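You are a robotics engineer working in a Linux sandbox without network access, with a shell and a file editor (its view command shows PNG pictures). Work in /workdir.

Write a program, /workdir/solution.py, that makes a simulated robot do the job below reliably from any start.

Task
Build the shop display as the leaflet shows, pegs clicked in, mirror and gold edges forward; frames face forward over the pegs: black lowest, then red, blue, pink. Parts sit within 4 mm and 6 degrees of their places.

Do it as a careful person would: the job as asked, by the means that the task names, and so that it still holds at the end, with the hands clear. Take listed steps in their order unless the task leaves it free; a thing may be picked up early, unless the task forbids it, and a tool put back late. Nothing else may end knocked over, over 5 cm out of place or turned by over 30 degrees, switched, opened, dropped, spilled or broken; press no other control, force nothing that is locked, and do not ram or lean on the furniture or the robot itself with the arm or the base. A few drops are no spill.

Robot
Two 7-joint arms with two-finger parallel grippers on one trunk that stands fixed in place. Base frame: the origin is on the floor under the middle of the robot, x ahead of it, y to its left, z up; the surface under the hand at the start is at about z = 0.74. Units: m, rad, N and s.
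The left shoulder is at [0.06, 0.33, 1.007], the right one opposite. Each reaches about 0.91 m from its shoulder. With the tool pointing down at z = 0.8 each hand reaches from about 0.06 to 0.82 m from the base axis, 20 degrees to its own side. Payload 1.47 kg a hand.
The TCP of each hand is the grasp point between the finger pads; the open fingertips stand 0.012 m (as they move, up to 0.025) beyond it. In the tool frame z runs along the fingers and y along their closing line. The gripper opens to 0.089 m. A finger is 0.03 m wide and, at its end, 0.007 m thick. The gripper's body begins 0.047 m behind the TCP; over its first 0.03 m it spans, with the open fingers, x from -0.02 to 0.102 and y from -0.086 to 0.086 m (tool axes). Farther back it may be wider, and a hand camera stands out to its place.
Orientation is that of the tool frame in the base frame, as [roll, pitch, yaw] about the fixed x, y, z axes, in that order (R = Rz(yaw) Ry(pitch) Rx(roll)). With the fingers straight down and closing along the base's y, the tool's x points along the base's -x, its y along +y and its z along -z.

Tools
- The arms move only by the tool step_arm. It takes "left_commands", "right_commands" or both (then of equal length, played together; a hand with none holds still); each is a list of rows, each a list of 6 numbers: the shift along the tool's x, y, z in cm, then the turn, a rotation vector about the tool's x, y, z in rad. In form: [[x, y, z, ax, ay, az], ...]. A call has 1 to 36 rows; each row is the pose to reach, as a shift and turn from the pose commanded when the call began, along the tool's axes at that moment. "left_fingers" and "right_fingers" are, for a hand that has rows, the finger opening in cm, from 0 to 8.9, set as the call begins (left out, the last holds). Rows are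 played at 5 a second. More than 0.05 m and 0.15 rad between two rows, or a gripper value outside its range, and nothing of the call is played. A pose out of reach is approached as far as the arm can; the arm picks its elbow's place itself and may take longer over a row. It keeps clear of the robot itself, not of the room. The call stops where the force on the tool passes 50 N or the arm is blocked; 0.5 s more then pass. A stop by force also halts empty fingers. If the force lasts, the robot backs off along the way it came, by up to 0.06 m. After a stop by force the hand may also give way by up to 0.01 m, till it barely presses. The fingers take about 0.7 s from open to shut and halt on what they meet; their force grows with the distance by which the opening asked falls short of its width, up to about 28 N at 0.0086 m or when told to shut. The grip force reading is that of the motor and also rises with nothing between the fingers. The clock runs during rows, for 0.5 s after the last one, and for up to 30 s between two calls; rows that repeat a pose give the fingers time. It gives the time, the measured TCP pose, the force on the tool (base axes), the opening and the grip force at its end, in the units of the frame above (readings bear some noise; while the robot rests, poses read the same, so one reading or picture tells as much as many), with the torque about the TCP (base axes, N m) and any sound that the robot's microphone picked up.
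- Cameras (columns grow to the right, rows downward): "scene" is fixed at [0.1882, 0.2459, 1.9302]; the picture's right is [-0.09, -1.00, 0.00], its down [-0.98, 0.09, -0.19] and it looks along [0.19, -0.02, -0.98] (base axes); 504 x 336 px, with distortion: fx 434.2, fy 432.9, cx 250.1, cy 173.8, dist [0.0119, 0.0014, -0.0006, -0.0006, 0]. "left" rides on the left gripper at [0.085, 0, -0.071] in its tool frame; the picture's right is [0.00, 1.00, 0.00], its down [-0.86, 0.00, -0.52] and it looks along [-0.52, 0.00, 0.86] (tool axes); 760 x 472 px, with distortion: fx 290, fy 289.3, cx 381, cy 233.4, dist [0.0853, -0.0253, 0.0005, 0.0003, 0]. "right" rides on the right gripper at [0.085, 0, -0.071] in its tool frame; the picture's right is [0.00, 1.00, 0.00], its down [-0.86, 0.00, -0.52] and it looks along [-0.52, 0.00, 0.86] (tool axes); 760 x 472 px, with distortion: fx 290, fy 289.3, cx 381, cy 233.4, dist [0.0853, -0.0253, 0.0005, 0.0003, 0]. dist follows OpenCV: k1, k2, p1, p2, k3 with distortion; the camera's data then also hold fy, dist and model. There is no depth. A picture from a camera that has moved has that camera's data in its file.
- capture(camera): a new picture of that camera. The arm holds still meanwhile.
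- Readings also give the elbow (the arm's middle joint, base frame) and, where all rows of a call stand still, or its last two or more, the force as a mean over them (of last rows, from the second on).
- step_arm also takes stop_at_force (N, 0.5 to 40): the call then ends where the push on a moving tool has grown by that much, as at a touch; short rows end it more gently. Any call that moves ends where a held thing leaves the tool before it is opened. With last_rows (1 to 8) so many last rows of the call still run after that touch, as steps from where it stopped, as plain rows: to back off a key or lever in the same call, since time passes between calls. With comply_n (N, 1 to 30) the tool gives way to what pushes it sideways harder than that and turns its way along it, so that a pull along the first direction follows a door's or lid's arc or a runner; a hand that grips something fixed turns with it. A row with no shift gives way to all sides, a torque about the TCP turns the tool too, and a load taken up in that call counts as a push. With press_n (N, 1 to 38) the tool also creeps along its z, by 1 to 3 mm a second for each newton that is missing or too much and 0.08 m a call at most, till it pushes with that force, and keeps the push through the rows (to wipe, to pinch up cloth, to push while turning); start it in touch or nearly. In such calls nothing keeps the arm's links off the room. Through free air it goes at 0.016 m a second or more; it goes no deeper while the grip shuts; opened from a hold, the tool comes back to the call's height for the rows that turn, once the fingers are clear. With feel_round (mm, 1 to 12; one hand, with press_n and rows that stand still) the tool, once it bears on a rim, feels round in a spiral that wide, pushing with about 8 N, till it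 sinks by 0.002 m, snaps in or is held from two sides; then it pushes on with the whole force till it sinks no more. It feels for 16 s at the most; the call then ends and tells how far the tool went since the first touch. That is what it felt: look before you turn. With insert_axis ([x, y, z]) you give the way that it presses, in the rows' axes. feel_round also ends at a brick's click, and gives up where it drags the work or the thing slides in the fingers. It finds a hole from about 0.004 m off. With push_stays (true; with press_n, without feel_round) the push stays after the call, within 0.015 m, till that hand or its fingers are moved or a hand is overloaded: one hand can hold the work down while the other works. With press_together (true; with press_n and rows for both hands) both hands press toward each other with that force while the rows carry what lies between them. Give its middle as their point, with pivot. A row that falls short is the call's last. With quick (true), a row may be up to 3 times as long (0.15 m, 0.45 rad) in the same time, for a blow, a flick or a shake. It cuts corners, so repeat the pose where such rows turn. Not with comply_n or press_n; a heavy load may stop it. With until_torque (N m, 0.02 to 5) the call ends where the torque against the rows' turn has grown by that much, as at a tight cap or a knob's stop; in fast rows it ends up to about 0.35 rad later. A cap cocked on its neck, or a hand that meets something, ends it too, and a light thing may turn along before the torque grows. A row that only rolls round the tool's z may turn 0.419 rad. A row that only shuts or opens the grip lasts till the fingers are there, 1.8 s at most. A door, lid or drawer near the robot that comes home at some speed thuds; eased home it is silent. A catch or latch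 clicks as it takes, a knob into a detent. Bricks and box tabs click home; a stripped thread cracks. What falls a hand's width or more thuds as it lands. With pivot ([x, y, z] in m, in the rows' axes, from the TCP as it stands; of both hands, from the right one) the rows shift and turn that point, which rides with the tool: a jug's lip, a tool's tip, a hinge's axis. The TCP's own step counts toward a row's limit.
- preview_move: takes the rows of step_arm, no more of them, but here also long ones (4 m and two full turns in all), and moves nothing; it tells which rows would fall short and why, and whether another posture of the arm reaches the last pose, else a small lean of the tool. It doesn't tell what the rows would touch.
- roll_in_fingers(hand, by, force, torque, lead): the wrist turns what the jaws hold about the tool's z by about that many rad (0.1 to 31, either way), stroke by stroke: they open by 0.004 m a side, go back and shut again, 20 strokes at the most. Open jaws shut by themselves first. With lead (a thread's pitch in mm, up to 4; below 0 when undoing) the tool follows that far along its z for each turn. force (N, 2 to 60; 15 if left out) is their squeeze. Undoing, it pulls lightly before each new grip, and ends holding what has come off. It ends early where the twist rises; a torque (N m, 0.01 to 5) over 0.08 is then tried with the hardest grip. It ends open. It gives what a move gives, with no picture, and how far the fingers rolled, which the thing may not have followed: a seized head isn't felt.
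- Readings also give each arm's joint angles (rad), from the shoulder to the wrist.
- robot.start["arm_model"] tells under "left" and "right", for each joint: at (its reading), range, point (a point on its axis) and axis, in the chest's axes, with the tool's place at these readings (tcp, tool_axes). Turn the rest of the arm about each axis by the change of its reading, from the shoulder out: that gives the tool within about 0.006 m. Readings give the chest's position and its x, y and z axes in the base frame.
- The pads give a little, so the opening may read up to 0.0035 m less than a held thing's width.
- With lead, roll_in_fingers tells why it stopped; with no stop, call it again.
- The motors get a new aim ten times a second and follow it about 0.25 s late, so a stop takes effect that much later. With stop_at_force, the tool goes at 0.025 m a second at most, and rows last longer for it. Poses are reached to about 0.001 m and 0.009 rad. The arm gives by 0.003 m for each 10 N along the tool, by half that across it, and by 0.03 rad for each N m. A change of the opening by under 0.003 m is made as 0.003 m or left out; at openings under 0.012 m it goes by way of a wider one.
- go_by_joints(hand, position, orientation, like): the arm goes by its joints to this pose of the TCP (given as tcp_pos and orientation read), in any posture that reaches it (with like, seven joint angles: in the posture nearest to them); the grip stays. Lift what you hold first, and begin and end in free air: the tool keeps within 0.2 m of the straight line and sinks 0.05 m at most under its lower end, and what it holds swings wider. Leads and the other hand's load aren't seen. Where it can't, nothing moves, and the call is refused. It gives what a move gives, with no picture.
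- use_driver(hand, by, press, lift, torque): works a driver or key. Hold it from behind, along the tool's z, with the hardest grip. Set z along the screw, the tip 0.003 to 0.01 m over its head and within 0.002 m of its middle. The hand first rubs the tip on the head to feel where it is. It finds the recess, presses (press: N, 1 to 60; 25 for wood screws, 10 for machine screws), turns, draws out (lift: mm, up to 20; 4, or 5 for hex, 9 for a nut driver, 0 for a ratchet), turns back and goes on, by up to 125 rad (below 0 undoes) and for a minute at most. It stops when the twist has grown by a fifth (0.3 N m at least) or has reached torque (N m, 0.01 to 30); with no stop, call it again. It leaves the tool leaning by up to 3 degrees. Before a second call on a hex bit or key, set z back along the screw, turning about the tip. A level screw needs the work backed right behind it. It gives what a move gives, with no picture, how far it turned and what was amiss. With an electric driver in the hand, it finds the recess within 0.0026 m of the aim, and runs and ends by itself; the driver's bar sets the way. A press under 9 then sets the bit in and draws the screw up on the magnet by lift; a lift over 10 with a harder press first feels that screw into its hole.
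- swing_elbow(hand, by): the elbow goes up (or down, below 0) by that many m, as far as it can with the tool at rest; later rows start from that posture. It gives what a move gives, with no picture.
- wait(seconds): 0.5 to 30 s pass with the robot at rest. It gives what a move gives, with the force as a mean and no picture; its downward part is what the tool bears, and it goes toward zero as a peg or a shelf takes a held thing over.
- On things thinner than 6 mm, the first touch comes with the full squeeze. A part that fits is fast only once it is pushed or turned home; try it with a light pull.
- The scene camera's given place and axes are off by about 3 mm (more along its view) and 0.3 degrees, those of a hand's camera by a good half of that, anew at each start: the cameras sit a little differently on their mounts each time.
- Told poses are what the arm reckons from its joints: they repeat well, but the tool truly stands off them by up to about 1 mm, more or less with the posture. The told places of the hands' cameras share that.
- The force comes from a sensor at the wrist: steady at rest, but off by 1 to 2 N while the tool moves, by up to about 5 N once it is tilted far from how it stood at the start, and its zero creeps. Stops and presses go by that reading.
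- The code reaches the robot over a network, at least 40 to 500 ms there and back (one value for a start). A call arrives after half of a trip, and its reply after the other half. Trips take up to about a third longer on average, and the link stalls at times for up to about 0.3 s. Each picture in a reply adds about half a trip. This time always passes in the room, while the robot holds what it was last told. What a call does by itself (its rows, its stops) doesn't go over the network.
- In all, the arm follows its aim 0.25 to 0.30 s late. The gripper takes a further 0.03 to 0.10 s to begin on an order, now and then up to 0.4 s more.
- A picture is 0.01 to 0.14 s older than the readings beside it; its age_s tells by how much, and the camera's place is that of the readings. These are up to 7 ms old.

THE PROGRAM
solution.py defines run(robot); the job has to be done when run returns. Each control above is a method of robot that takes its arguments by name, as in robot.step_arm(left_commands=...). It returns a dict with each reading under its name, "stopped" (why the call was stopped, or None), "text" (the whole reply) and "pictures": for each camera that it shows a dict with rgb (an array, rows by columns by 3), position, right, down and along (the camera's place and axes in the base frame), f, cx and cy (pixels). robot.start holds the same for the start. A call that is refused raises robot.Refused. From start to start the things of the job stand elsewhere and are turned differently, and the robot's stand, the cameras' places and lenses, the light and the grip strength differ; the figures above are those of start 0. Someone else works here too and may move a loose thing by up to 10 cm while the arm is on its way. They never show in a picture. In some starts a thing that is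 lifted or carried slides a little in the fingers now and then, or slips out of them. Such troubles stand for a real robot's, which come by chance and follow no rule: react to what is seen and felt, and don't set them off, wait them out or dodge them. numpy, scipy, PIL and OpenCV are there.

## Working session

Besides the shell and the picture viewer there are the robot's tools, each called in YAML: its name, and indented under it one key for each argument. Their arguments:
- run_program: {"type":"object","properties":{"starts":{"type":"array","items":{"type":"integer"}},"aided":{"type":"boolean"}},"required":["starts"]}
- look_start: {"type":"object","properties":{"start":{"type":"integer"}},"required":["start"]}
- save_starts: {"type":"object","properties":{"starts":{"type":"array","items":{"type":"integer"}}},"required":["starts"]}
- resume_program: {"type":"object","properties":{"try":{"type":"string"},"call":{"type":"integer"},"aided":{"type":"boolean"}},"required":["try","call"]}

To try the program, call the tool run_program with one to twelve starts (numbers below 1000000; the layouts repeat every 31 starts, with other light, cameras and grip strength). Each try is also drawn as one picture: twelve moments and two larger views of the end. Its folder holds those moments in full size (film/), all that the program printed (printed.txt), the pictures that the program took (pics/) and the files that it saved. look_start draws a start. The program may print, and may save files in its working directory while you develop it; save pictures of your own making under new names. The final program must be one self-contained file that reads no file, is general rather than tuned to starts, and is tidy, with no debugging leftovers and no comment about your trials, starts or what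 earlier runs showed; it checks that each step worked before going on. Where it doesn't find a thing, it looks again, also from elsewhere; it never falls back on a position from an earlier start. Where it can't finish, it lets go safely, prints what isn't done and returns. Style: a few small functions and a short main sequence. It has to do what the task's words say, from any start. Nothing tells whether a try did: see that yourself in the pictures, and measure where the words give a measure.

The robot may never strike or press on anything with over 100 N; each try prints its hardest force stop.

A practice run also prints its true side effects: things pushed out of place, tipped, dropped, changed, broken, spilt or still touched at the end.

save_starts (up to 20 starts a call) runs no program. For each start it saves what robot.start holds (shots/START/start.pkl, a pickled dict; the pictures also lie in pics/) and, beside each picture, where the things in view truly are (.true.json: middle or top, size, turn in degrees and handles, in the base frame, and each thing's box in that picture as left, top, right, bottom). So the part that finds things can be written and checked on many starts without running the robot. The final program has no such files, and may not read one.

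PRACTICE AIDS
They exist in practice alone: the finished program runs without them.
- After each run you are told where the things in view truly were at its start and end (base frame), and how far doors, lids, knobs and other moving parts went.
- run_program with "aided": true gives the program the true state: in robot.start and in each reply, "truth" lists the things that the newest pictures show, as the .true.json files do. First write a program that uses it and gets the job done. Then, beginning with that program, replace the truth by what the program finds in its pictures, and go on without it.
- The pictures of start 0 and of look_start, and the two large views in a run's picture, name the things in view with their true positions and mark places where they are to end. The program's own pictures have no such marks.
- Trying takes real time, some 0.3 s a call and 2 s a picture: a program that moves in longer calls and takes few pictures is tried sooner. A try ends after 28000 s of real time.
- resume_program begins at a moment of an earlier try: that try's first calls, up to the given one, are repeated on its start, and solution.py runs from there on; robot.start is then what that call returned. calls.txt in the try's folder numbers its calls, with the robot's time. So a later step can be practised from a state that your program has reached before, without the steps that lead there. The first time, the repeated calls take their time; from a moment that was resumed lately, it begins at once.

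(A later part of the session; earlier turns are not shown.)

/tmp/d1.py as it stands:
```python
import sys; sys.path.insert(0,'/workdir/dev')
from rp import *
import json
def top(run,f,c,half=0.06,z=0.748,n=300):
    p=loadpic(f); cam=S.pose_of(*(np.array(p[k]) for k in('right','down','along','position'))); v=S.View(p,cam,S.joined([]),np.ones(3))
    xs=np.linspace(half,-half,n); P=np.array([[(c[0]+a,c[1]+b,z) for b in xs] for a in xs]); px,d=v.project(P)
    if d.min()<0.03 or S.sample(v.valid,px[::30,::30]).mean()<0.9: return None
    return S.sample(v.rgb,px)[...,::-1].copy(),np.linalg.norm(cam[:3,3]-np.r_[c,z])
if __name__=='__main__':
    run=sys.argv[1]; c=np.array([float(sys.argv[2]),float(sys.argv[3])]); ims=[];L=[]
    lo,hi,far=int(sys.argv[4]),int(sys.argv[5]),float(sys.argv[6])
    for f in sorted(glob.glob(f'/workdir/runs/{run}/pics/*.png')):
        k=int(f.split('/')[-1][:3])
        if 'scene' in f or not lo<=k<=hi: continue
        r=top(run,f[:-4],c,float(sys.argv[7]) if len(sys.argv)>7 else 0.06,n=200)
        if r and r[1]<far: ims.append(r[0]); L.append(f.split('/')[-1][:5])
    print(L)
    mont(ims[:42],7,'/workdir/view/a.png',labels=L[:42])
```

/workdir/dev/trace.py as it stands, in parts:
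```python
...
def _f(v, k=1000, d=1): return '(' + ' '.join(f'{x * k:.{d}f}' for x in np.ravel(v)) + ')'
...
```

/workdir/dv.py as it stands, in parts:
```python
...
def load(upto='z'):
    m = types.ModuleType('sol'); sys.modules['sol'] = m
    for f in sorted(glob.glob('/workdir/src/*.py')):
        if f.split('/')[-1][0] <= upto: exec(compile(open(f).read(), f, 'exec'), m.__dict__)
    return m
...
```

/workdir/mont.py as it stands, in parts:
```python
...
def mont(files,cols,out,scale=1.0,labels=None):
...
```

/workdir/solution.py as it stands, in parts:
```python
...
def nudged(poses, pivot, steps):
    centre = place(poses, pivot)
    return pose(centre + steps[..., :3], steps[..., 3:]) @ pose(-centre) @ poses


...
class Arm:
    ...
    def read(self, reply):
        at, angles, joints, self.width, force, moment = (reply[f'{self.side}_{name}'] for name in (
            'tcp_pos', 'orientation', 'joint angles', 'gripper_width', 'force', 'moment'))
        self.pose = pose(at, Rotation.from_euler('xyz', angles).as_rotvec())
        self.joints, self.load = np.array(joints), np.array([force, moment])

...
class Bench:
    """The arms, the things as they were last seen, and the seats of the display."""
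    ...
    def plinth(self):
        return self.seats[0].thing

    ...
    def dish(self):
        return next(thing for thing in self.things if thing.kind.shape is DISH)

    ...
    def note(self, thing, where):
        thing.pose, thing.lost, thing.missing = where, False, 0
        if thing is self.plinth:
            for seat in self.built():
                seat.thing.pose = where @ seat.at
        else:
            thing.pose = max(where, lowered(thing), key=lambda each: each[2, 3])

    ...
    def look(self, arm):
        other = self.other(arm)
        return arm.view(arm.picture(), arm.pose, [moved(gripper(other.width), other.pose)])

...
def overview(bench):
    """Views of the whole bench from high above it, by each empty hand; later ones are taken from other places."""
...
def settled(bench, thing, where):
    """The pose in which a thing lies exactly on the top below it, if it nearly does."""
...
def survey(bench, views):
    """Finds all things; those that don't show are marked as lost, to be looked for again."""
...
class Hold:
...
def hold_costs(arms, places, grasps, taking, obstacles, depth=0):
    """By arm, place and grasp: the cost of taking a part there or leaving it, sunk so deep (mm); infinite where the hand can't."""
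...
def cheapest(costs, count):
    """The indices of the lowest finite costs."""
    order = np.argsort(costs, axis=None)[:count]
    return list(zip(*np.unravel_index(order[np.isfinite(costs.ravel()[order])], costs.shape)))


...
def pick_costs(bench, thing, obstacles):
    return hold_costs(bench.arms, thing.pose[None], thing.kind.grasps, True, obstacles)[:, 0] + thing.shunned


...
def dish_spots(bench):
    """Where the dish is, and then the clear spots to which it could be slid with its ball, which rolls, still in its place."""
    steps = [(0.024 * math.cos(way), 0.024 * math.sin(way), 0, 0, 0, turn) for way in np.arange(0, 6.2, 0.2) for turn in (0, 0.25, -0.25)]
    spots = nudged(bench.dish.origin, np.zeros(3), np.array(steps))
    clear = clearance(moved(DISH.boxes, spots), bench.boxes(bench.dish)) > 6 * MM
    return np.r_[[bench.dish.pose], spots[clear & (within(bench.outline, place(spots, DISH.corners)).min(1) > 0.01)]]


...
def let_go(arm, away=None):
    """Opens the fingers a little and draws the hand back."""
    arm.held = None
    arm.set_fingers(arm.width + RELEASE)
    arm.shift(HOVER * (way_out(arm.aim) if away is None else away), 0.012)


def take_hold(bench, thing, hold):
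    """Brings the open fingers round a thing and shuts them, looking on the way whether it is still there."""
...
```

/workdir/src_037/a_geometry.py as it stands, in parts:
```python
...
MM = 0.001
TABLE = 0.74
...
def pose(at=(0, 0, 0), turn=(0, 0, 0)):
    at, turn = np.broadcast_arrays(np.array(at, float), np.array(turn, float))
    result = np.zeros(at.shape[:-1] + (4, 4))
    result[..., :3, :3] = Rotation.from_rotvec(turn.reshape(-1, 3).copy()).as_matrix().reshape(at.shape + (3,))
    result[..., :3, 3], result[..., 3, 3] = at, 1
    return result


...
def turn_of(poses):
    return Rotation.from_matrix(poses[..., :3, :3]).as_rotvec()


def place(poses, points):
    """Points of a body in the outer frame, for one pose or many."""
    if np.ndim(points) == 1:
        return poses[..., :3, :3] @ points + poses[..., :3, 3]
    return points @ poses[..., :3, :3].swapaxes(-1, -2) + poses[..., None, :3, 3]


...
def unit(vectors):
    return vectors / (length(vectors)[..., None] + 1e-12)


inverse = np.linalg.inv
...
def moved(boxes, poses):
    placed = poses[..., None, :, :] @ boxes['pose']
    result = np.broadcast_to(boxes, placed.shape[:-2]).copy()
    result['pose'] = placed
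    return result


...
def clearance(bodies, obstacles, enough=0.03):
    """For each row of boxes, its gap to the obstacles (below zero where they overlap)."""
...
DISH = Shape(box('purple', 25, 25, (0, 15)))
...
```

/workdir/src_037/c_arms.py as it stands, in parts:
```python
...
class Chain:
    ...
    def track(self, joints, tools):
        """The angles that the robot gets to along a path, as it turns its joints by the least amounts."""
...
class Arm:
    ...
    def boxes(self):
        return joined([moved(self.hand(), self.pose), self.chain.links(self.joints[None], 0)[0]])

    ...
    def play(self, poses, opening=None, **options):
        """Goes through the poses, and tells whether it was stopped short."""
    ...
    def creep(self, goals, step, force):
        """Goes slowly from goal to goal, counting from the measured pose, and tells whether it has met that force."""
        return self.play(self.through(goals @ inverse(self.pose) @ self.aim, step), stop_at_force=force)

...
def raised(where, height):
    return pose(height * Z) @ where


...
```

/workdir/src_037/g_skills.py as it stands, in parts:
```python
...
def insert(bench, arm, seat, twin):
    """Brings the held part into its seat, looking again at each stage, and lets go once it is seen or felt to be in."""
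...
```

```bash
cd /workdir && cat dev/trace.py | head -120; cat dev/wrap.txt; sed -n 120,182p src/c_arms.py; grep -n "def nudged" -A8 src/a_geometry.py; grep -n "def unit" -A4 src/a_geometry.py; grep -n "def lowered" -A5 src/*.py; python - <<'E'
import json,glob
for f in glob.glob('/workdir/shots/216/pics/*scene*.true.json'):
    d=json.load(open(f)); print(type(d)); print([x for x in (d if isinstance(d,list) else d.get('things',d)) if 'ball' in str(x) or 'dish' in str(x)])
E
```

```text
# ================================================================ DEV TRACE (not part of the final program)
import pickle, time, traceback
_T = dict(call=0, clock=0.0, depth=0, truth=[], vis=0, cpu=time.process_time())
_LOG, _EV = open('log.txt', 'w', buffering=1), open('events.pkl', 'wb')
def _f(v, k=1000, d=1): return '(' + ' '.join(f'{x * k:.{d}f}' for x in np.ravel(v)) + ')'
def _log(s): _LOG.write(f"{_T['clock']:6.0f} #{_T['call']:<4d}" + ' ' * _T['depth'] + s + '\n')
_NAMES = {'plinth': 'plinth', 'side panel': 'side panel', 'shelf': 'shelf', 'peg': 'peg', 'mirror': 'mirror panel', 'header': 'header', 'name plate': 'name plate'}
def _truth(thing):
    key = 'frame' if 'frame' in thing.kind.name else _NAMES.get(thing.kind.name)
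    c = [t for t in _T['truth'] if key and key in t.get('name', '') and 'centre' in t]
    if not c or thing.pose is None: return ''
    mine = place(thing.pose, np.array([0, 2.5, 23.3]) * MM) if key == 'frame' else thing.centre()
    t = min(c, key=lambda t: length(mine - t['centre']))
    return f" | est-true {_f(mine - t['centre'])} yaw {t.get('yaw')} tilt {t.get('tilt')}"
def _where(T):
    return f"{_f(T[:3, 3], d=0)} yaw {math.degrees(math.atan2(T[1, 0], T[0, 0])):.1f} tilt {math.degrees(math.acos(np.clip(T[2, 2], -1, 1))):.1f}"
def _show(a):
    if isinstance(a, Thing): return a.kind.name + '@' + ('?' if a.pose is None else _f(a.centre(), d=0))
    if isinstance(a, Seat): return f'seat {a.kind.name} {_f(a.at[:3, 3], d=0)}'
    if isinstance(a, Arm): return a.side
    if isinstance(a, Kind): return a.name
    if isinstance(a, Hold): return f"{a.arm.side} grasp at{_f(a.grasp['at'], d=0)} z{_f(a.grasp['entry'][:3, 2], 1, 2)} x{_f(a.grasp['entry'][:3, 0], 1, 2)} w{a.grasp['width'] * 1000:.0f}" + ' lean' * bool(np.abs(a.grasp['entry'] - a.grasp['tool']).max() > 1e-6)
    if isinstance(a, Plan): return f'plan {a.cost:.1f} ' + ' > '.join(_show(h) for h in (a.first, a.second) if h) + ('' if a.spot is None else ' spot ' + _where(a.spot))
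    if isinstance(a, np.ndarray) and a.shape == (4, 4): return _where(a)
    if isinstance(a, (float, int, bool, np.bool_)): return f'{a:.3g}'
    return ''
def _state(bench): return [(t.kind.name, t.pose, t.lost, t.fallen, next((k for k, s in enumerate(bench.seats) if s.thing is t), None)) for t in bench.things]
def _wrap(name, owner=None):
    f = getattr(owner, name) if owner else globals()[name]
    def g(*a, **k):
        _log(name + ' ' + ' '.join(filter(None, map(_show, a)))); _T['depth'] += 1; t0 = time.process_time()
        if name in ('bring', 'prepare', 'seek', 'inspect'):
            b = a[0]; pickle.dump(dict(kind='state', name=name, call=_T['call'], things=_state(b), outline=b.outline, arms=[(x.aim, x.joints, x.width, x.mount, x.gains) for x in b.arms]), _EV)
        try:
            r = f(*a, **k)
            extra = ''
            if name == 'track': extra = _where(a[1].pose) + _truth(a[1])
            if name == 'track_held': extra = _where(a[1].held.pose) + _truth(a[1].held)
            if name == 'sits_right': extra = _where(a[2].pose) + _truth(a[2])
            if name in ('measure', 'search_round'): extra = f'{r.share:.2f} ' + _where(r.pose) + _truth(Thing(a[1].kind, r.pose))
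            if name == 'survey':
                for t in a[0].things: _log(f'  {t.kind.name} {_where(t.pose)} {"LOST" * bool(t.lost)}')
            if name in ('best_plan', 'choose_site', 'plan_aside'): extra = f'cpu {time.process_time() - t0:.1f}'
            if _show(r) or extra: _log('= ' + _show(r) + ' ' + extra)
            return r
        except Trouble as e:
            if not getattr(e, 'told', 0): _log('TROUBLE ' + str(e)); e.told = 1
            raise
        finally: _T['depth'] -= 1
    setattr(owner, name, g) if owner else globals().__setitem__(name, g)
for _n in _WRAP.split():
    if _n in globals(): _wrap(_n)
_wrap('straighten', Arm); _wrap('move', Bench); _wrap('feel_round', Arm); _wrap('bear', Arm); _wrap('park', Bench)
_misfit = misfit
def misfit(thing, where):
    r = _misfit(thing, where); k = offset(thing.pose, where @ thing.kind.twins, thing.kind.shape.centre)[1].argmin(); d = inverse(where) @ thing.pose @ inverse(thing.kind.twins[k])
    _log(f'misfit {r:.2f} {_f(place(d, thing.kind.shape.centre) - thing.kind.shape.centre)} {_f(turn_of(d), 57.3)}'); return r
_vinit = View.__init__
def _view(self, picture, *a): _vinit(self, picture, *a); self.file = picture.get('file')
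View.__init__ = _view
_shape_of, _SHAPES = shape_of, {}
def shape_of(*seats):
    r = _shape_of(*seats); _SHAPES[id(r)] = [next(k for k, s in enumerate(leaflet_seats()) if s.kind is seat.kind and np.allclose(s.at, seat.at)) for seat in seats]; return r
def _names(shape): return _SHAPES.get(id(shape)) or next((k.name for k in KINDS.values() if k.shape is shape), '')
def _vision(name):
    f = globals()[name]
    def g(shape, views, others, *a, **k):
        _T['vis'] += 1; t0 = time.process_time()
        try: r = f(shape, views, others, *a, **k)
        finally: _T['vis'] -= 1
        if not _T['vis']:
            s = a[0] if name == 'fit' else None if name == 'find' else a[0][0]
            _log(f'{name} share {r.share:.2f} of {r.expected}' + ('' if name == 'find' else f' moved {_f(place(r.pose, shape.centre) - place(s, shape.centre))} {_f(turn_of(r.pose @ inverse(s)), 57.3)}') + f' cpu {time.process_time() - t0:.1f}')
            pickle.dump(dict(kind=name, call=_T['call'], names=_names(shape), boxes=shape.boxes, views=[(v.file, v.camera, v.robot_boxes, v.gains) for v in views], others=others,
                             args=[vars(x) if isinstance(x, Play) else None if callable(x) else x for x in a], result=vars(r), truth=_T['truth']), _EV); _EV.flush()
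        return r
    globals()[name] = g
for _n in ('fit', 'refit', 'find'): _vision(_n)
class _Enough(BaseException): pass
class _Skip(Exception): pass
_fill, _attempt = fill, attempt
def attempt(step, bench, *a):
    if _T.get('seat', 0) >= 7 and step is bring: raise _Skip
    if _T.get('all', 0) >= 16: raise _Enough
    def counted(*a):
        try: step(*a)
        except Trouble as e:
            if not any(w in str(e) for w in ('not where it was', 'slipped', 'no room', 'get at the shelf')): _T['seat'] = _T.get('seat', 0) + 1; _T['all'] = _T.get('all', 0) + 1
            raise
    _attempt(counted, bench, *a)
def fill(bench, seat):
    _T['seat'] = 0; _T['index'] = bench.seats.index(seat); _T['bench'] = bench
    if _ONLY and _T['index'] not in _ONLY: return
    if all(s.thing or s.kind.shape is PEG for s in seat.on) and not (seat.kind.shape is PEG and _T.get('nopeg')):
        try: _fill(bench, seat)
        except (Trouble, _Skip) as e: print('GAVE UP', seat.kind.name); _log('GAVE UP ' + seat.kind.name); _T['nopeg'] = _T.get('nopeg') or seat.kind.shape is PEG
    _T['seat'] = 0
_follow, _DICE = Arm.follow, np.random.default_rng()
def _to_gap(arm, path):
    b, t, n = _T['bench'], arm.held, 1500
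    side = np.sign(place(inverse(b.plinth.pose), t.origin[:3, 3])[0])
    at = _DICE.uniform((0.108, -0.06, 0.04), (0.125, 0.08, 0.2), (n, 3)) * (side, 1, 1)
    if 'frame' in t.kind.name: at = _DICE.uniform((0.05, -0.06, 0.06), (0.125, 0.06, 0.25), (n, 3)) * (side, 1, 1)
    turn = pose(turn=np.outer(_DICE.normal(size=n) * 0.5, b.plinth.pose[:3, 1])) @ pose(turn=np.outer(_DICE.uniform(0, 6.3, n), Z)) @ pose(turn=turn_of(t.pose))
    P = pose(place(b.plinth.pose, at)) @ turn @ pose(-t.kind.shape.centre); tools = P @ inverse(arm.grip); q, ok = arm.chain.solve(tools)
    ok &= (clearance(arm.bodies(q), b.obstacles(arm)) > 0.008) & (np.abs(P[:, :3, 0] @ b.plinth.pose[:3, 1]) > 0.93)
    for k, in cheapest(np.where(ok, at[:, 2] + strain(q) / 50, np.inf), 4):
        r = arm.route(tools[k], b.obstacles(arm))
        if r is not None: return r
    return path[:max(2, int(len(path) * _DICE.uniform(0.1, 0.95)))]
if _DROPS == [-1]: _DROPS = [int(k) for k in _DICE.choice(np.arange(1, 18), 2, replace=False)]
_LIFT = {k: _DICE.random() < 0.3 for k in _DROPS}
def _drop(arm):
    _DROPS.remove(_T['index']); _log('FORCED DROP ' + _where(arm.held.pose)); print('forced drop', arm.held.kind.name)
    thing, arm.held = arm.held, None; arm.set_fingers(arm.width + 0.02); arm.robot.wait(seconds=1)
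    thing.fallen, thing.lost, thing.pose = True, True, lowered(thing); arm.set_fingers(0.03)
    raise Trouble(f'the {thing.kind.name} slipped out of the fingers')
def _due(arm): return arm.held and _T.get('index') in _DROPS and arm.held.kind is leaflet_seats()[_T['index']].kind
overview survey track track_held seek look_at best_plan choose_site close_on let_go take_hold take_over reach_in hand_over put_down seat_pose insert work_in find_hole search_round measure click_in sits_right confirm draw_display draw empty_hands set_aside unblock make_room prepare bring inspect drag lift_out dislodge take_past put_in_the_clear
    def parked(self):
        return offset(self.aim, self.rest())[0] < 0.02

    def hand(self):
        """The gripper and what it holds, in the tool frame."""
        load = [moved(self.held.kind.shape.boxes, self.grip)] if self.held else []
        return joined([gripper(self.width), *load])

    def bodies(self, joints):
        return np.hstack([moved(self.hand(), self.chain.forward(joints)[0]), self.chain.links(joints)])

    def boxes(self):
        return joined([moved(self.hand(), self.pose), self.chain.links(self.joints[None], 0)[0]])

    def astray(self):
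        """How far the arm has worked itself from the posture that its moves are planned with; too far from 1 on."""
        elbows = self.chain.forward(np.r_[self.chain.solve(self.aim[None])[0], [self.joints]])[1][:, 3]
        return max(length(elbows[0] - elbows[1]) / 0.13, np.abs(self.joints[[0, 2]]).max() - 1.2)

    def straighten(self, obstacles):
        """Goes back to the planned posture with the hand where it is, if there is room for that."""
        (joints,), (reached,) = self.chain.solve(self.aim[None])
        if reached and clearance(self.bodies(np.linspace(self.joints, joints, 12)), obstacles, 0.07).min() > 0.06:
            angles = Rotation.from_matrix(self.aim[:3, :3]).as_euler('xyz').tolist()
            with contextlib.suppress(self.robot.Refused):
                self.heed(self.robot.go_by_joints(hand=self.side, position=self.aim[:3, 3].tolist(), orientation=angles, like=joints.tolist()))
                self.settle()

    def play(self, poses, opening=None, **options):
        """Goes through the poses, and tells whether it was stopped short."""
        if opening is not None:
            options[f'{self.side}_fingers'] = 100 * np.clip(opening, 0, 0.089)
        for rows in np.array_split(poses, math.ceil(len(poses) / 36)):
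            steps = inverse(self.aim) @ rows
            options[f'{self.side}_commands'] = np.c_[100 * steps[:, :3, 3], turn_of(steps)].tolist()
            try:
                reply = self.robot.step_arm(**options)
            except self.robot.Refused as refusal:
                raise NoWay(f'the {self.side} arm refused: {refusal}') from None
            self.read(reply)
            stopped, nearest = reply['stopped'] or 'out of reach' in reply['text'], rows[offset(rows, self.pose)[0].argmin()]
            on_line = pose((self.pose - nearest)[:3, 3]) @ nearest
            self.aim = on_line if "row's line" in reply['text'] else self.pose if stopped else rows[-1]
            self.heed(reply)
            if stopped:
                return True
        return False

    def heed(self, reply):
        """Counts clicks and keeps up with the held thing. Raises Trouble if that has slipped out."""
        self.clicks += 'snap' in reply['text']
        self.read(self.robot.wait(seconds=1) if 'left the tool' in reply['text'] else reply)
        if self.held:
            thing, thing.pose = self.held, self.pose @ self.grip
            if self.width < 1.5 * MM:
                self.held, thing.fallen, thing.lost, thing.pose = None, True, True, lowered(thing)
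                self.set_fingers(0.03)
                raise Trouble(f'the {thing.kind.name} slipped out of the fingers')

    def settle(self):
        """In free air: takes the load as idle, and the measured pose as the aim where the two have come apart."""
        apart, angle = offset(self.pose, self.aim)
58:def unit(vectors):
59-    return vectors / (length(vectors)[..., None] + 1e-12)
60-
61-
62-inverse = np.linalg.inv
src/c_arms.py:283:def lowered(thing):
src/c_arms.py-284-    """The pose of a thing if it went straight down to the bench."""
src/c_arms.py-285-    return raised(thing.pose, TABLE - corners(thing.boxes())[..., 2].min())
src/c_arms.py-286-
src/c_arms.py-287-
src/c_arms.py-288-def pointing_down(x, y, z, outward=0):
<class 'dict'>
[]
```

```bash
cd /workdir && dev/build.sh 900 >/dev/null && cat >> solution.py <<'E'

def _run(robot):
    cv2.setNumThreads(1)
    B = Bench(robot); survey(B, overview(B)); dish = B.dish
    def ball(arm, tag):
        tr = robot.capture(camera=arm.side).get('truth', [])
        tr = tr.get('things', tr) if isinstance(tr, dict) else tr
        got = {k: next((np.array(t.get('centre', t.get('middle', t.get('top')))) for t in tr if k in t['name'] and (k == 'dish' or 'dish' not in t['name'])), None) for k in ('ball', 'dish')}
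        if got['ball'] is None or got['dish'] is None: print(tag, 'no truth', [t['name'] for t in tr]); return
        d = got['ball'] - got['dish']; print(tag, 'ball-dish ahead %.1f side %.1f z %.1f' % (d @ ahead * 1e3, d @ np.cross(Z, ahead) * 1e3, d[2] * 1e3), 'dish', _f(got['dish']))
    def tip(spot, angle):
        t = nudged(spot, np.zeros(3), np.r_[0, 0, 0, angle * np.cross(ahead, Z)])
        return raised(t, TABLE - place(t, DISH.corners)[:, 2].min())
    spots = dish_spots(B); far = spots[1:][clearance(moved(DISH.boxes, spots[1:]), B.plinth.boxes()).argmax()]; home = dish.pose
    for k, variant in enumerate(('flat', 'flat', 'free', 'free', 'flat', 'flat')):
        spot = (far, home)[k % 2]; here = settled(B, dish, dish.pose); ahead = unit((spot - here)[:3, 3] * (1, 1, 0))
        costs = pick_costs(B, dish, B.boxes(dish)) + hold_costs(B.arms, spot[None], dish.kind.grasps, False, B.boxes(dish))[:, 0]
        (hand, g), = cheapest(costs, 1); arm = B.arms[hand]
        take_hold(B, dish, Hold(arm, dish.kind.grasps[g])); ball(arm, f'{variant} gripped')
        grip, base = inverse(arm.pose) @ dish.pose, inverse(here) @ arm.aim
        print('stopped', arm.creep([tip(spot, 0.06) @ base], 0.004, 16)); robot.wait(seconds=1); ball(arm, 'tilted')
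        if variant == 'flat':
            a, b = arm.aim, raised(spot, -0.5 * MM) @ base
            arm.play(np.array([pose(place(a, np.zeros(3)) * (1 - s) + s * b[:3, 3], s * turn_of(b @ inverse(a))) @ pose(-a[:3, 3]) @ a for s in np.linspace(0.1, 1, 10)])); ball(arm, 'lowered')
        B.note(dish, settled(B, dish, arm.pose @ grip)); let_go(arm); ball(arm, 'let go'); robot.wait(seconds=8); ball(arm, 'later')
        track(B, dish, [B.look(arm)], 0.02)
E
grep -n "_run" solution.py; grep -n "def pose(" -A8 src/a_geometry.py; grep -n "def nudged\|def straight" -A7 src/a_geometry.py src/c_arms.py; tail -n +121 dev/trace.py
```

```text
2422:_run = run
2424:    try: _run(_Robot(robot))
2429:def _run(robot):
25:def pose(at=(0, 0, 0), turn=(0, 0, 0)):
26-    at, turn = np.broadcast_arrays(np.array(at, float), np.array(turn, float))
27-    result = np.zeros(at.shape[:-1] + (4, 4))
28-    result[..., :3, :3] = Rotation.from_rotvec(turn.reshape(-1, 3).copy()).as_matrix().reshape(at.shape + (3,))
29-    result[..., :3, 3], result[..., 3, 3] = at, 1
30-    return result
31-
32-
33-def pose_of(x, y, z, at):
src/c_arms.py:86:def straight(start, end, step):
src/c_arms.py-87-    turn = turn_of(inverse(start) @ end)
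src/c_arms.py-88-    count = math.ceil(max(length((end - start)[:3, 3]) / step, length(turn) / min(0.12, 4 * step), 1))
src/c_arms.py-89-    shares = np.linspace(0, 1, count + 1)[1:, None]
src/c_arms.py-90-    return pose(shares * (end - start)[:3, 3]) @ start @ pose(turn=shares * turn)
src/c_arms.py-91-
src/c_arms.py-92-
src/c_arms.py-93-def offset(a, b, point=np.zeros(3)):
--
src/c_arms.py:140:    def straighten(self, obstacles):
src/c_arms.py-141-        """Goes back to the planned posture with the hand where it is, if there is room for that."""
src/c_arms.py-142-        (joints,), (reached,) = self.chain.solve(self.aim[None])
src/c_arms.py-143-        if reached and clearance(self.bodies(np.linspace(self.joints, joints, 12)), obstacles, 0.07).min() > 0.06:
src/c_arms.py-144-            angles = Rotation.from_matrix(self.aim[:3, :3]).as_euler('xyz').tolist()
src/c_arms.py-145-            with contextlib.suppress(self.robot.Refused):
src/c_arms.py-146-                self.heed(self.robot.go_by_joints(hand=self.side, position=self.aim[:3, 3].tolist(), orientation=angles, like=joints.tolist()))
src/c_arms.py-147-                self.settle()
_pick = pick
def pick(bench, thing, hold):
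    _pick(bench, thing, hold)
    if _due(hold.arm) and _LIFT[_T['index']]: _drop(hold.arm)
def _dropping(arm, path, opening):
    if _due(arm) and len(path) > 7:
        _follow(arm, path[:max(2, int(len(path) * _DICE.uniform(0.05, 0.95)))], opening); _drop(arm)
    return _follow(arm, path, opening)
Arm.follow = _dropping
_inspect = inspect
def inspect(bench):
    if all(s.thing for s in bench.seats): _inspect(bench)
class _Robot:
    def __init__(self, robot): self._r = robot
    def __getattr__(self, name):
        f = getattr(self._r, name)
        if name in ('start', 'Refused'): return f
        def g(**k):
            if _T['clock'] > _LIMIT: raise _Enough
            r = f(**k); _T['call'] += 1; _T['clock'] = r.get('clock', _T['clock'])
            if name == 'capture':
                r['pictures'][k['camera']]['file'] = f"{_T['call']:03d}_{k['camera']}"; _T['truth'] = r.get('truth') or []; _log('picture ' + k['camera'])
            else:
                s = k.get('hand') or ('left' if 'left_commands' in k else 'right')
                opt = ' '.join(f'{a.split("_")[-1] if "fing" in a else a}={np.round(b, 1)}' for a, b in k.items() if 'commands' not in a and a not in ('insert_axis', 'hand', 'position', 'orientation', 'like'))
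                heard = ' '.join(l for l in r['text'].split('\n') if "reach" in l or l.split(":")[0] not in r or l.startswith('stopped') and r['stopped'])
                _log(f"{name[:4]} {s[0]} n={len(k.get(s + '_commands', ()))} {opt} -> {_f(r[s + '_tcp_pos'])} F{_f(r[s + '_force'], 1)}{' M' + _f(r[s + '_moment'], 1, 2) if r['stopped'] else ''}{' SNAP' * ('snap' in r['text'])} w{r[s + '_gripper_width'] * 1000:.1f} {heard[:230]}" + (' q' + _f(r[s + '_joint angles'], 1, 2) if len(k.get(s + '_commands', ())) > 6 and 'stop_at_force' not in k else ''))
            return r
        return g
_run = run
def run(robot):
    try: _run(_Robot(robot))
    except _Enough: print('time limit')
    except Exception: _log(traceback.format_exc()); print(traceback.format_exc()[-400:])
    print(f"clock {_T['clock']:.0f} calls {_T['call']} cpu {time.process_time() - _T['cpu']:.0f}")
```

```bash
cd /workdir && python - <<'E'
s=open('solution.py').read()
a=s.index("            a, b = arm.aim, raised(spot"); b=s.index("        B.note(dish, settled")
s=s[:a]+"            arm.creep([raised(spot, -0.5 * MM) @ base], 0.0015, 8); ball(arm, 'lowered')\n"+s[b:]
open('solution.py','w').write(s)
E
python -m py_compile solution.py; tail -8 solution.py
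```

```text
        (hand, g), = cheapest(costs, 1); arm = B.arms[hand]
        take_hold(B, dish, Hold(arm, dish.kind.grasps[g])); ball(arm, f'{variant} gripped')
        grip, base = inverse(arm.pose) @ dish.pose, inverse(here) @ arm.aim
        print('stopped', arm.creep([tip(spot, 0.06) @ base], 0.004, 16)); robot.wait(seconds=1); ball(arm, 'tilted')
        if variant == 'flat':
            arm.creep([raised(spot, -0.5 * MM) @ base], 0.0015, 8); ball(arm, 'lowered')
        B.note(dish, settled(B, dish, arm.pose @ grip)); let_go(arm); ball(arm, 'let go'); robot.wait(seconds=8); ball(arm, 'later')
        track(B, dish, [B.look(arm)], 0.02)
```

run_program:
  starts: [16]
  aided: true

```text
start 16: the program ran to its end; ended at 286 s after 124 calls; force stops 0; side effects: ball was pushed out of place; picture: runs/040_start16/film.png
truly, at the start (base frame, m): display plinth middle [0.724, 0.166, 0.75], turned -92.0 degrees; stepped side panel middle [0.664, 0.353, 0.819], turned -1.0 degrees; stepped side panel middle [0.664, 0.305, 0.819], turned -1.0 degrees; display shelf middle [0.603, 0.489, 0.754], turned -64.0 degrees; display frame middle [0.63, -0.118, 0.763], turned 0.0 degrees; display shelf middle [0.673, 0.524, 0.754], turned -64.0 degrees; display frame middle [0.518, -0.18, 0.763], turned -97.0 degrees; display shelf middle [0.743, 0.558, 0.754], turned -64.0 degrees; display frame middle [0.816, -0.203, 0.763], turned -62.0 degrees; display shelf middle [0.813, 0.593, 0.754], turned -64.0 degrees; display frame middle [0.674, -0.217, 0.763], turned -91.0 degrees; mirror panel middle [0.699, 0.013, 0.8], turned 0.0 degrees; header sign middle [0.699, -0.023, 0.766], turned 0.0 degrees; name plate middle [0.699, -0.059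, 0.763], turned 0.0 degrees; nose peg middle [0.56, -0.211, 0.746], turned 1.0 degrees; nose peg middle [0.451, -0.164, 0.746], turned -37.0 degrees
truly, at the end (base frame, m): display plinth middle [0.724, 0.166, 0.75], turned -92.0 degrees; stepped side panel middle [0.664, 0.353, 0.819], turned -1.0 degrees; stepped side panel middle [0.664, 0.305, 0.819], turned -1.0 degrees; display shelf middle [0.603, 0.489, 0.754], turned -64.0 degrees; display frame middle [0.63, -0.118, 0.763], turned 0.0 degrees; display shelf middle [0.673, 0.524, 0.754], turned -64.0 degrees; display frame middle [0.518, -0.18, 0.763], turned -97.0 degrees; display shelf middle [0.743, 0.558, 0.754], turned -64.0 degrees; display frame middle [0.816, -0.203, 0.763], turned -62.0 degrees; display shelf middle [0.813, 0.593, 0.754], turned -64.0 degrees; display frame middle [0.674, -0.217, 0.763], turned -91.0 degrees; mirror panel middle [0.699, 0.013, 0.8], turned 0.0 degrees; header sign middle [0.699, -0.023, 0.766], turned 0.0 degrees; name plate middle [0.699, -0.059, 0.763], turned 0.0 degrees; nose peg middle [0.56, -0.211, 0.746], turned 1.0 degrees; nose peg middle [0.451, -0.164, 0.746], turned -37.0 degrees
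y frame', 'display shelf', 'display frame', 'display shelf', 'display frame', 'display shelf', 'display frame', 'mirror panel', 'header sign', 'name plate', 'nose peg', 'nose peg']
lowered no truth ['display plinth', 'stepped side panel', 'stepped side panel', 'display shelf', 'display frame', 'display shelf', 'display frame', 'display shelf', 'display frame', 'display shelf', 'display frame', 'mirror panel', 'header sign', 'name plate', 'nose peg', 'nose peg']
let go no truth ['display plinth', 'stepped side panel', 'stepped side panel', 'display shelf', 'display frame', 'display shelf', 'display frame', 'display shelf', 'display frame', 'display shelf', 'display frame', 'mirror panel', 'header sign', 'name plate', 'nose peg', 'nose peg']
later no truth ['display plinth', 'stepped side panel', 'stepped side panel', 'display shelf', 'display frame', 'display shelf', 'display frame', 'display shelf', 'display frame', 'display shelf', 'display frame', 'mirror panel', 'header sign', 'name plate', 'nose peg', 'nose peg']
flat gripped no truth ['display plinth', 'stepped side panel', 'stepped side panel', 'display shelf', 'display frame', 'display shelf', 'display frame', 'display shelf', 'display frame', 'display shelf', 'display frame', 'mirror panel', 'header sign', 'name plate', 'nose peg', 'nose peg']
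stopped False
tilted no truth ['display plinth', 'stepped side panel', 'stepped side panel', 'display shelf', 'display frame', 'display shelf', 'display frame', 'display shelf', 'display frame', 'display shelf', 'display frame', 'mirror panel', 'header sign', 'name plate', 'nose peg', 'nose peg']
lowered no truth ['display plinth', 'stepped side panel', 'stepped side panel', 'display shelf', 'display frame', 'display shelf', 'display frame', 'display shelf', 'display frame', 'display shelf', 'display frame', 'mirror panel', 'header sign', 'name plate', 'nose peg', 'nose peg']
let go no truth ['display plinth', 'stepped side panel', 'stepped side panel', 'display shelf', 'display frame', 'display shelf', 'display frame', 'display shelf', 'display frame', 'display shelf', 'display frame', 'mirror panel', 'header sign', 'name plate', 'nose peg', 'nose peg']
later no truth ['display plinth', 'stepped side panel', 'stepped side panel', 'display shelf', 'display frame', 'display shelf', 'display frame', 'display shelf', 'display frame', 'display shelf', 'display frame', 'mirror panel', 'header sign', 'name plate', 'nose peg', 'nose peg']
clock 285 calls 124 cpu 10
```

```bash
cd /workdir && cat /tmp/d2.py; grep -n "picture\|take_hold\|let_go\|close_on" runs/040_start16/log.txt | sed -n 9,80p; ls runs/040_start16/pics | head -5; grep -c . runs/040_start16/printed.txt; cut -c1-30 runs/040_start16/printed.txt | head -40; grep " dish " runs/040_start16/log.txt | head -3
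```

```text
import sys; sys.path.insert(0,'/tmp')
from d1 import *
ims=[];L=[]
for run in ('028_start47','029_start47','030_start78','032_start109','034_start140','035_start171','038_start202'):
    c=np.array([0.525,0.245]); got=[]
    for f in sorted(glob.glob(f'/workdir/runs/{run}/pics/*.png'),key=lambda f:int(f.split('/')[-1].split('_')[0])):
        if 'scene' in f: continue
        p=json.load(open(f[:-4]+'.json')); d=np.array(p['position'])-np.r_[c,0.748]
        if d[2]/np.linalg.norm(d)<0.82 or np.linalg.norm(d)>0.5: continue
        r=top(run,f[:-4],c,0.06,n=200)
        if r is None: continue
        h=cv2.cvtColor(r[0],cv2.COLOR_BGR2HSV); pur=((h[...,0]>125)&(h[...,0]<155)&(h[...,1]>80)).mean()
        if pur>0.16: got.append((r[0],run[:3]+' '+f.split('/')[-1][:5]))
    k=[0,1,len(got)//2,-3,-2,-1] if len(got)>3 else []
    for i in k: ims.append(got[i][0]); L.append(got[i][1])
mont(ims,6,'/workdir/view/a.png',labels=L)
212:    46 #19  take_hold dish@(535 237 747) left grasp at(0 0 10) z(0.00 0.00 -1.00) x(1.00 0.00 0.00) w50
216:    57 #21   picture left
221:    60 #23   picture left
225:    60 #23   close_on left dish@(534 239 748)
227:    63 #25  picture left
230:    69 #28  picture left
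232:    73 #30  picture left
233:    73 #30  let_go left
236:    77 #33  picture left
238:    86 #35  picture left
239:    86 #36  picture left
243:    86 #36  take_hold dish@(543 261 748) left grasp at(0 0 10) z(0.00 0.00 -1.00) x(-1.00 0.00 -0.00) w50
248:    95 #39   picture left
256:    99 #41   picture left
260:    99 #41   close_on left dish@(542 259 748)
262:   102 #43  picture left
265:   108 #46  picture left
267:   112 #48  picture left
268:   112 #48  let_go left
271:   115 #51  picture left
273:   125 #53  picture left
274:   125 #54  picture left
278:   125 #54  take_hold dish@(534 235 748) right grasp at(0 0 10) z(-0.37 0.00 -0.93) x(-0.93 0.00 0.37) w50
284:   137 #57   picture right
289:   141 #59   picture right
293:   141 #59   close_on right dish@(534 235 748)
295:   143 #61  picture right
298:   150 #64  picture right
299:   150 #64  let_go right
302:   154 #67  picture right
304:   163 #69  picture right
305:   163 #70  picture right
309:   163 #70  take_hold dish@(543 260 748) right grasp at(0 0 10) z(-0.37 0.00 -0.93) x(0.93 0.00 -0.37) w50
314:   173 #73   picture right
319:   177 #75   picture right
323:   177 #75   close_on right dish@(543 262 748)
325:   180 #77  picture right
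328:   186 #80  picture right
329:   186 #80  let_go right
332:   190 #83  picture right
334:   200 #85  picture right
335:   200 #86  picture right
339:   200 #86  take_hold dish@(535 239 748) left grasp at(0 0 10) z(-0.37 0.00 -0.93) x(-0.93 0.00 0.37) w50
348:   216 #91   picture left
353:   220 #93   picture left
357:   220 #93   close_on left dish@(534 237 748)
359:   222 #95  picture left
362:   229 #98  picture left
364:   232 #100 picture left
365:   232 #100 let_go left
368:   236 #103 picture left
370:   245 #105 picture left
371:   245 #106 picture left
375:   245 #106 take_hold dish@(543 257 748) left grasp at(0 0 10) z(0.37 0.00 -0.93) x(0.93 0.00 0.37) w50
380:   255 #109  picture left
388:   259 #111  picture left
392:   259 #111  close_on left dish@(544 258 748)
394:   261 #113 picture left
397:   268 #116 picture left
399:   271 #118 picture left
400:   271 #118 let_go left
403:   275 #121 picture left
405:   285 #123 picture left
406:   285 #124 picture left
000_left.json
000_left.png
000_right.json
000_right.png
000_scene.json
35
flat gripped no truth ['displa
stopped False
tilted no truth ['display plin
lowered no truth ['display pli
let go no truth ['display plin
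later no truth ['display plint
flat gripped no truth ['displa
stopped False
tilted no truth ['display plin
lowered no truth ['display pli
let go no truth ['display plin
later no truth ['display plint
free gripped no truth ['displa
stopped False
tilted no truth ['display plin
let go no truth ['display plin
later no truth ['display plint
free gripped no truth ['displa
stopped False
tilted no truth ['display plin
let go no truth ['display plin
later no truth ['display plint
flat gripped no truth ['displa
stopped False
tilted no truth ['display plin
lowered no truth ['display pli
let go no truth ['display plin
later no truth ['display plint
flat gripped no truth ['displa
stopped False
tilted no truth ['display plin
lowered no truth ['display pli
let go no truth ['display plin
later no truth ['display plint
clock 285 calls 124 cpu 10
    46 #19     dish (535 237 740) yaw -101.7 tilt 0.0 
```

```bash
cd /workdir && cat /tmp/d1.py | head -30; cat > /tmp/d3.py <<'E'
import sys; sys.path.insert(0,'/tmp')
from d1 import *
run='040_start16'; ims=[];L=[]
rows=[(25,28,30,33,35),(43,46,48,51,53),(61,64,64,67,69),(77,80,80,83,85),(95,98,100,103,105),(113,116,118,121,123)]
for row in rows:
    for n in row:
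        f=glob.glob(f'/workdir/runs/{run}/pics/{n:03d}_*.png')[0]
        r=top(run,f[:-4],np.array([0.539,0.249]),0.055,n=190)
        ims.append(r[0] if r else np.zeros((190,190,3),'u1')); L.append(str(n))
mont(ims,5,'/workdir/view/a.png',labels=L)
E
python /tmp/d3.py
```

```text
import sys; sys.path.insert(0,'/workdir/dev')
from rp import *
import json
def top(run,f,c,half=0.06,z=0.748,n=300):
    p=loadpic(f); cam=S.pose_of(*(np.array(p[k]) for k in('right','down','along','position'))); v=S.View(p,cam,S.joined([]),np.ones(3))
    xs=np.linspace(half,-half,n); P=np.array([[(c[0]+a,c[1]+b,z) for b in xs] for a in xs]); px,d=v.project(P)
    if d.min()<0.03 or S.sample(v.valid,px[::30,::30]).mean()<0.9: return None
    return S.sample(v.rgb,px)[...,::-1].copy(),np.linalg.norm(cam[:3,3]-np.r_[c,z])
if __name__=='__main__':
    run=sys.argv[1]; c=np.array([float(sys.argv[2]),float(sys.argv[3])]); ims=[];L=[]
    lo,hi,far=int(sys.argv[4]),int(sys.argv[5]),float(sys.argv[6])
    for f in sorted(glob.glob(f'/workdir/runs/{run}/pics/*.png')):
        k=int(f.split('/')[-1][:3])
        if 'scene' in f or not lo<=k<=hi: continue
        r=top(run,f[:-4],c,float(sys.argv[7]) if len(sys.argv)>7 else 0.06,n=200)
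        if r and r[1]<far: ims.append(r[0]); L.append(f.split('/')[-1][:5])
    print(L)
    mont(ims[:42],7,'/workdir/view/a.png',labels=L[:42])Traceback (most recent call last):
  File "/tmp/d3.py", line 7, in <module>
    f=glob.glob(f'/workdir/runs/{run}/pics/{n:03d}_*.png')[0]
      ~~~~~~~~~~~~~~~~~~~~~~~~~~~~~~~~~~~~~~~~~~~~~~~~~~~~^^^
IndexError: list index out of range
```

View /workdir/view/a.png

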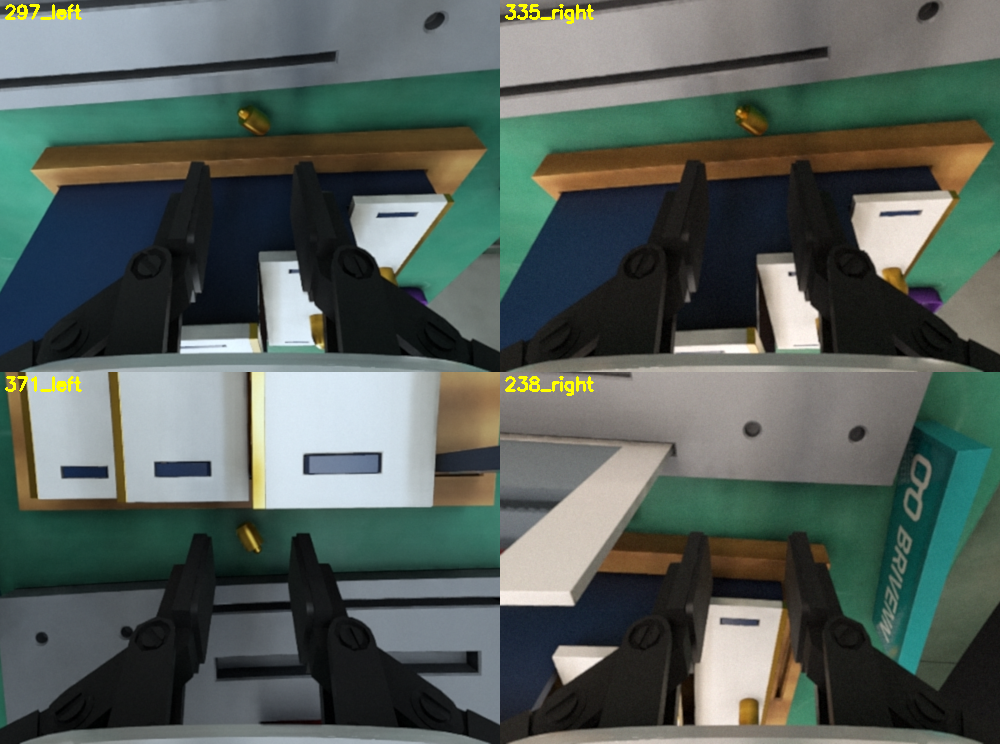

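```bash
cd /workdir && ls runs/040_start16/pics | grep png | tr '\n' ' '
```

```text
000_left.png 000_right.png 000_scene.png 004_right.png 008_right.png 010_right.png 013_right.png 018_left.png 020_left.png 023_left.png 025_left.png 028_left.png 030_left.png 033_left.png 037_left.png 039_left.png 043_left.png 046_left.png 047_left.png 051_left.png 054_left.png 056_left.png 060_left.png 062_left.png 066_left.png 069_left.png 070_left.png 074_right.png 076_right.png 078_right.png 082_right.png 085_right.png 088_right.png 089_right.png 093_right.png 095_right.png 097_right.png 101_right.png 104_right.png 107_right.png 108_right.png 114_left.png 116_left.png 119_left.png 122_left.png 124_left.png 128_left.png 130_left.png 131_left.png 135_left.png 137_left.png 139_left.png 143_left.png 145_left.png 148_left.png 151_left.png 152_left.png 
```

```bash
cd /workdir && sed -i 's/^rows=.*/rows=[(33,37,39,43,46),(56,60,62,66,69),(78,82,82,85,88),(97,101,101,104,107),(119,122,124,128,130),(139,143,145,148,151)]/' /tmp/d3.py && python /tmp/d3.py
```

```text
(no output)
```

View /workdir/view/a.png

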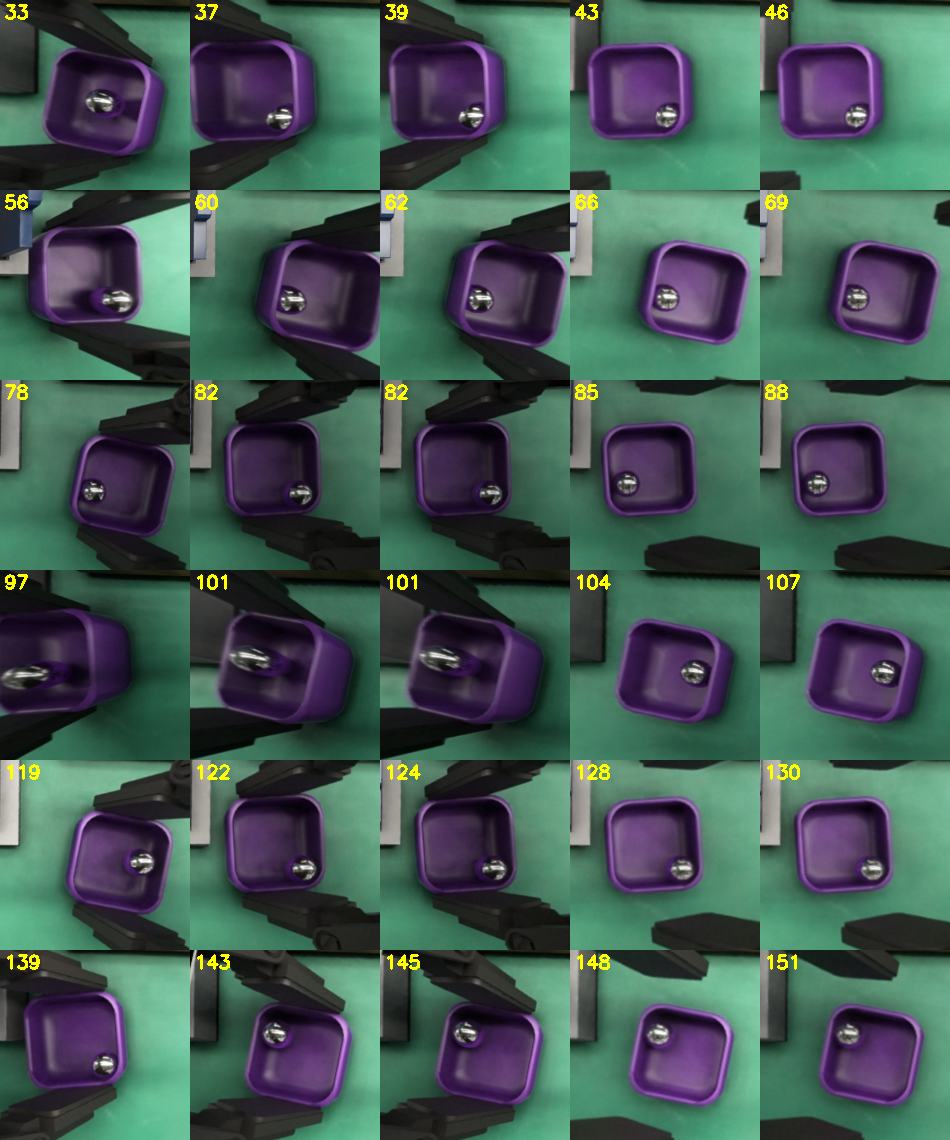

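```bash
cd /workdir && python /tmp/d2.py; ls runs/034_start140; for r in 028_start47 029_start47 030_start78 032_start109 034_start140 035_start171 038_start202; do echo $r; grep -il "ball" runs/$r/* 2>/dev/null; grep -A28 "draw dish" runs/$r/log.txt 2>/dev/null | grep "step.*stop_at_force=16\|take_hold" | cut -c1-170; done
```

```text
calls.txt
events.pkl
film
film.png
log.txt
pics
printed.txt
solution.py
028_start47
   175 #67     take_hold dish@(535 238 747) left grasp at(0 0 10) z(0.00 0.00 -1.00) x(1.00 0.00 0.00) w50
   203 #74     step l n=16 stop_at_force=16 -> (509.4 272.2 766.1) F(0.6 -0.3 4.1) w52.1 
029_start47
   182 #65     take_hold dish@(534 238 747) left grasp at(0 0 10) z(0.00 -0.00 -1.00) x(0.00 1.00 -0.00) w50
   214 #72     step l n=16 stop_at_force=16 -> (504.0 266.9 766.2) F(1.9 -1.2 2.1) w52.1 
030_start78
   242 #85     take_hold dish@(535 238 747) left grasp at(0 0 10) z(0.00 -0.00 -1.00) x(0.00 1.00 -0.00) w50
   279 #92     step l n=11 stop_at_force=16 -> (493.3 245.3 766.2) F(0.4 -0.3 0.3) w51.9 
032_start109
runs/032_start109/solution.py
034_start140
runs/034_start140/solution.py
   135 #58     take_hold dish@(534 239 747) left grasp at(0 0 10) z(0.00 -0.00 -1.00) x(0.00 -1.00 0.00) w50
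   163 #65     step l n=8 stop_at_force=16 -> (505.6 242.9 766.6) F(1.9 0.0 1.8) w51.9 
035_start171
runs/035_start171/solution.py
   146 #53     take_hold dish@(534 239 747) left grasp at(0 0 10) z(0.00 -0.00 -1.00) x(0.00 1.00 -0.00) w50
   178 #60     step l n=8 stop_at_force=16 -> (505.4 241.2 766.6) F(1.5 -1.0 2.8) w51.9 
038_start202
runs/038_start202/solution.py
```

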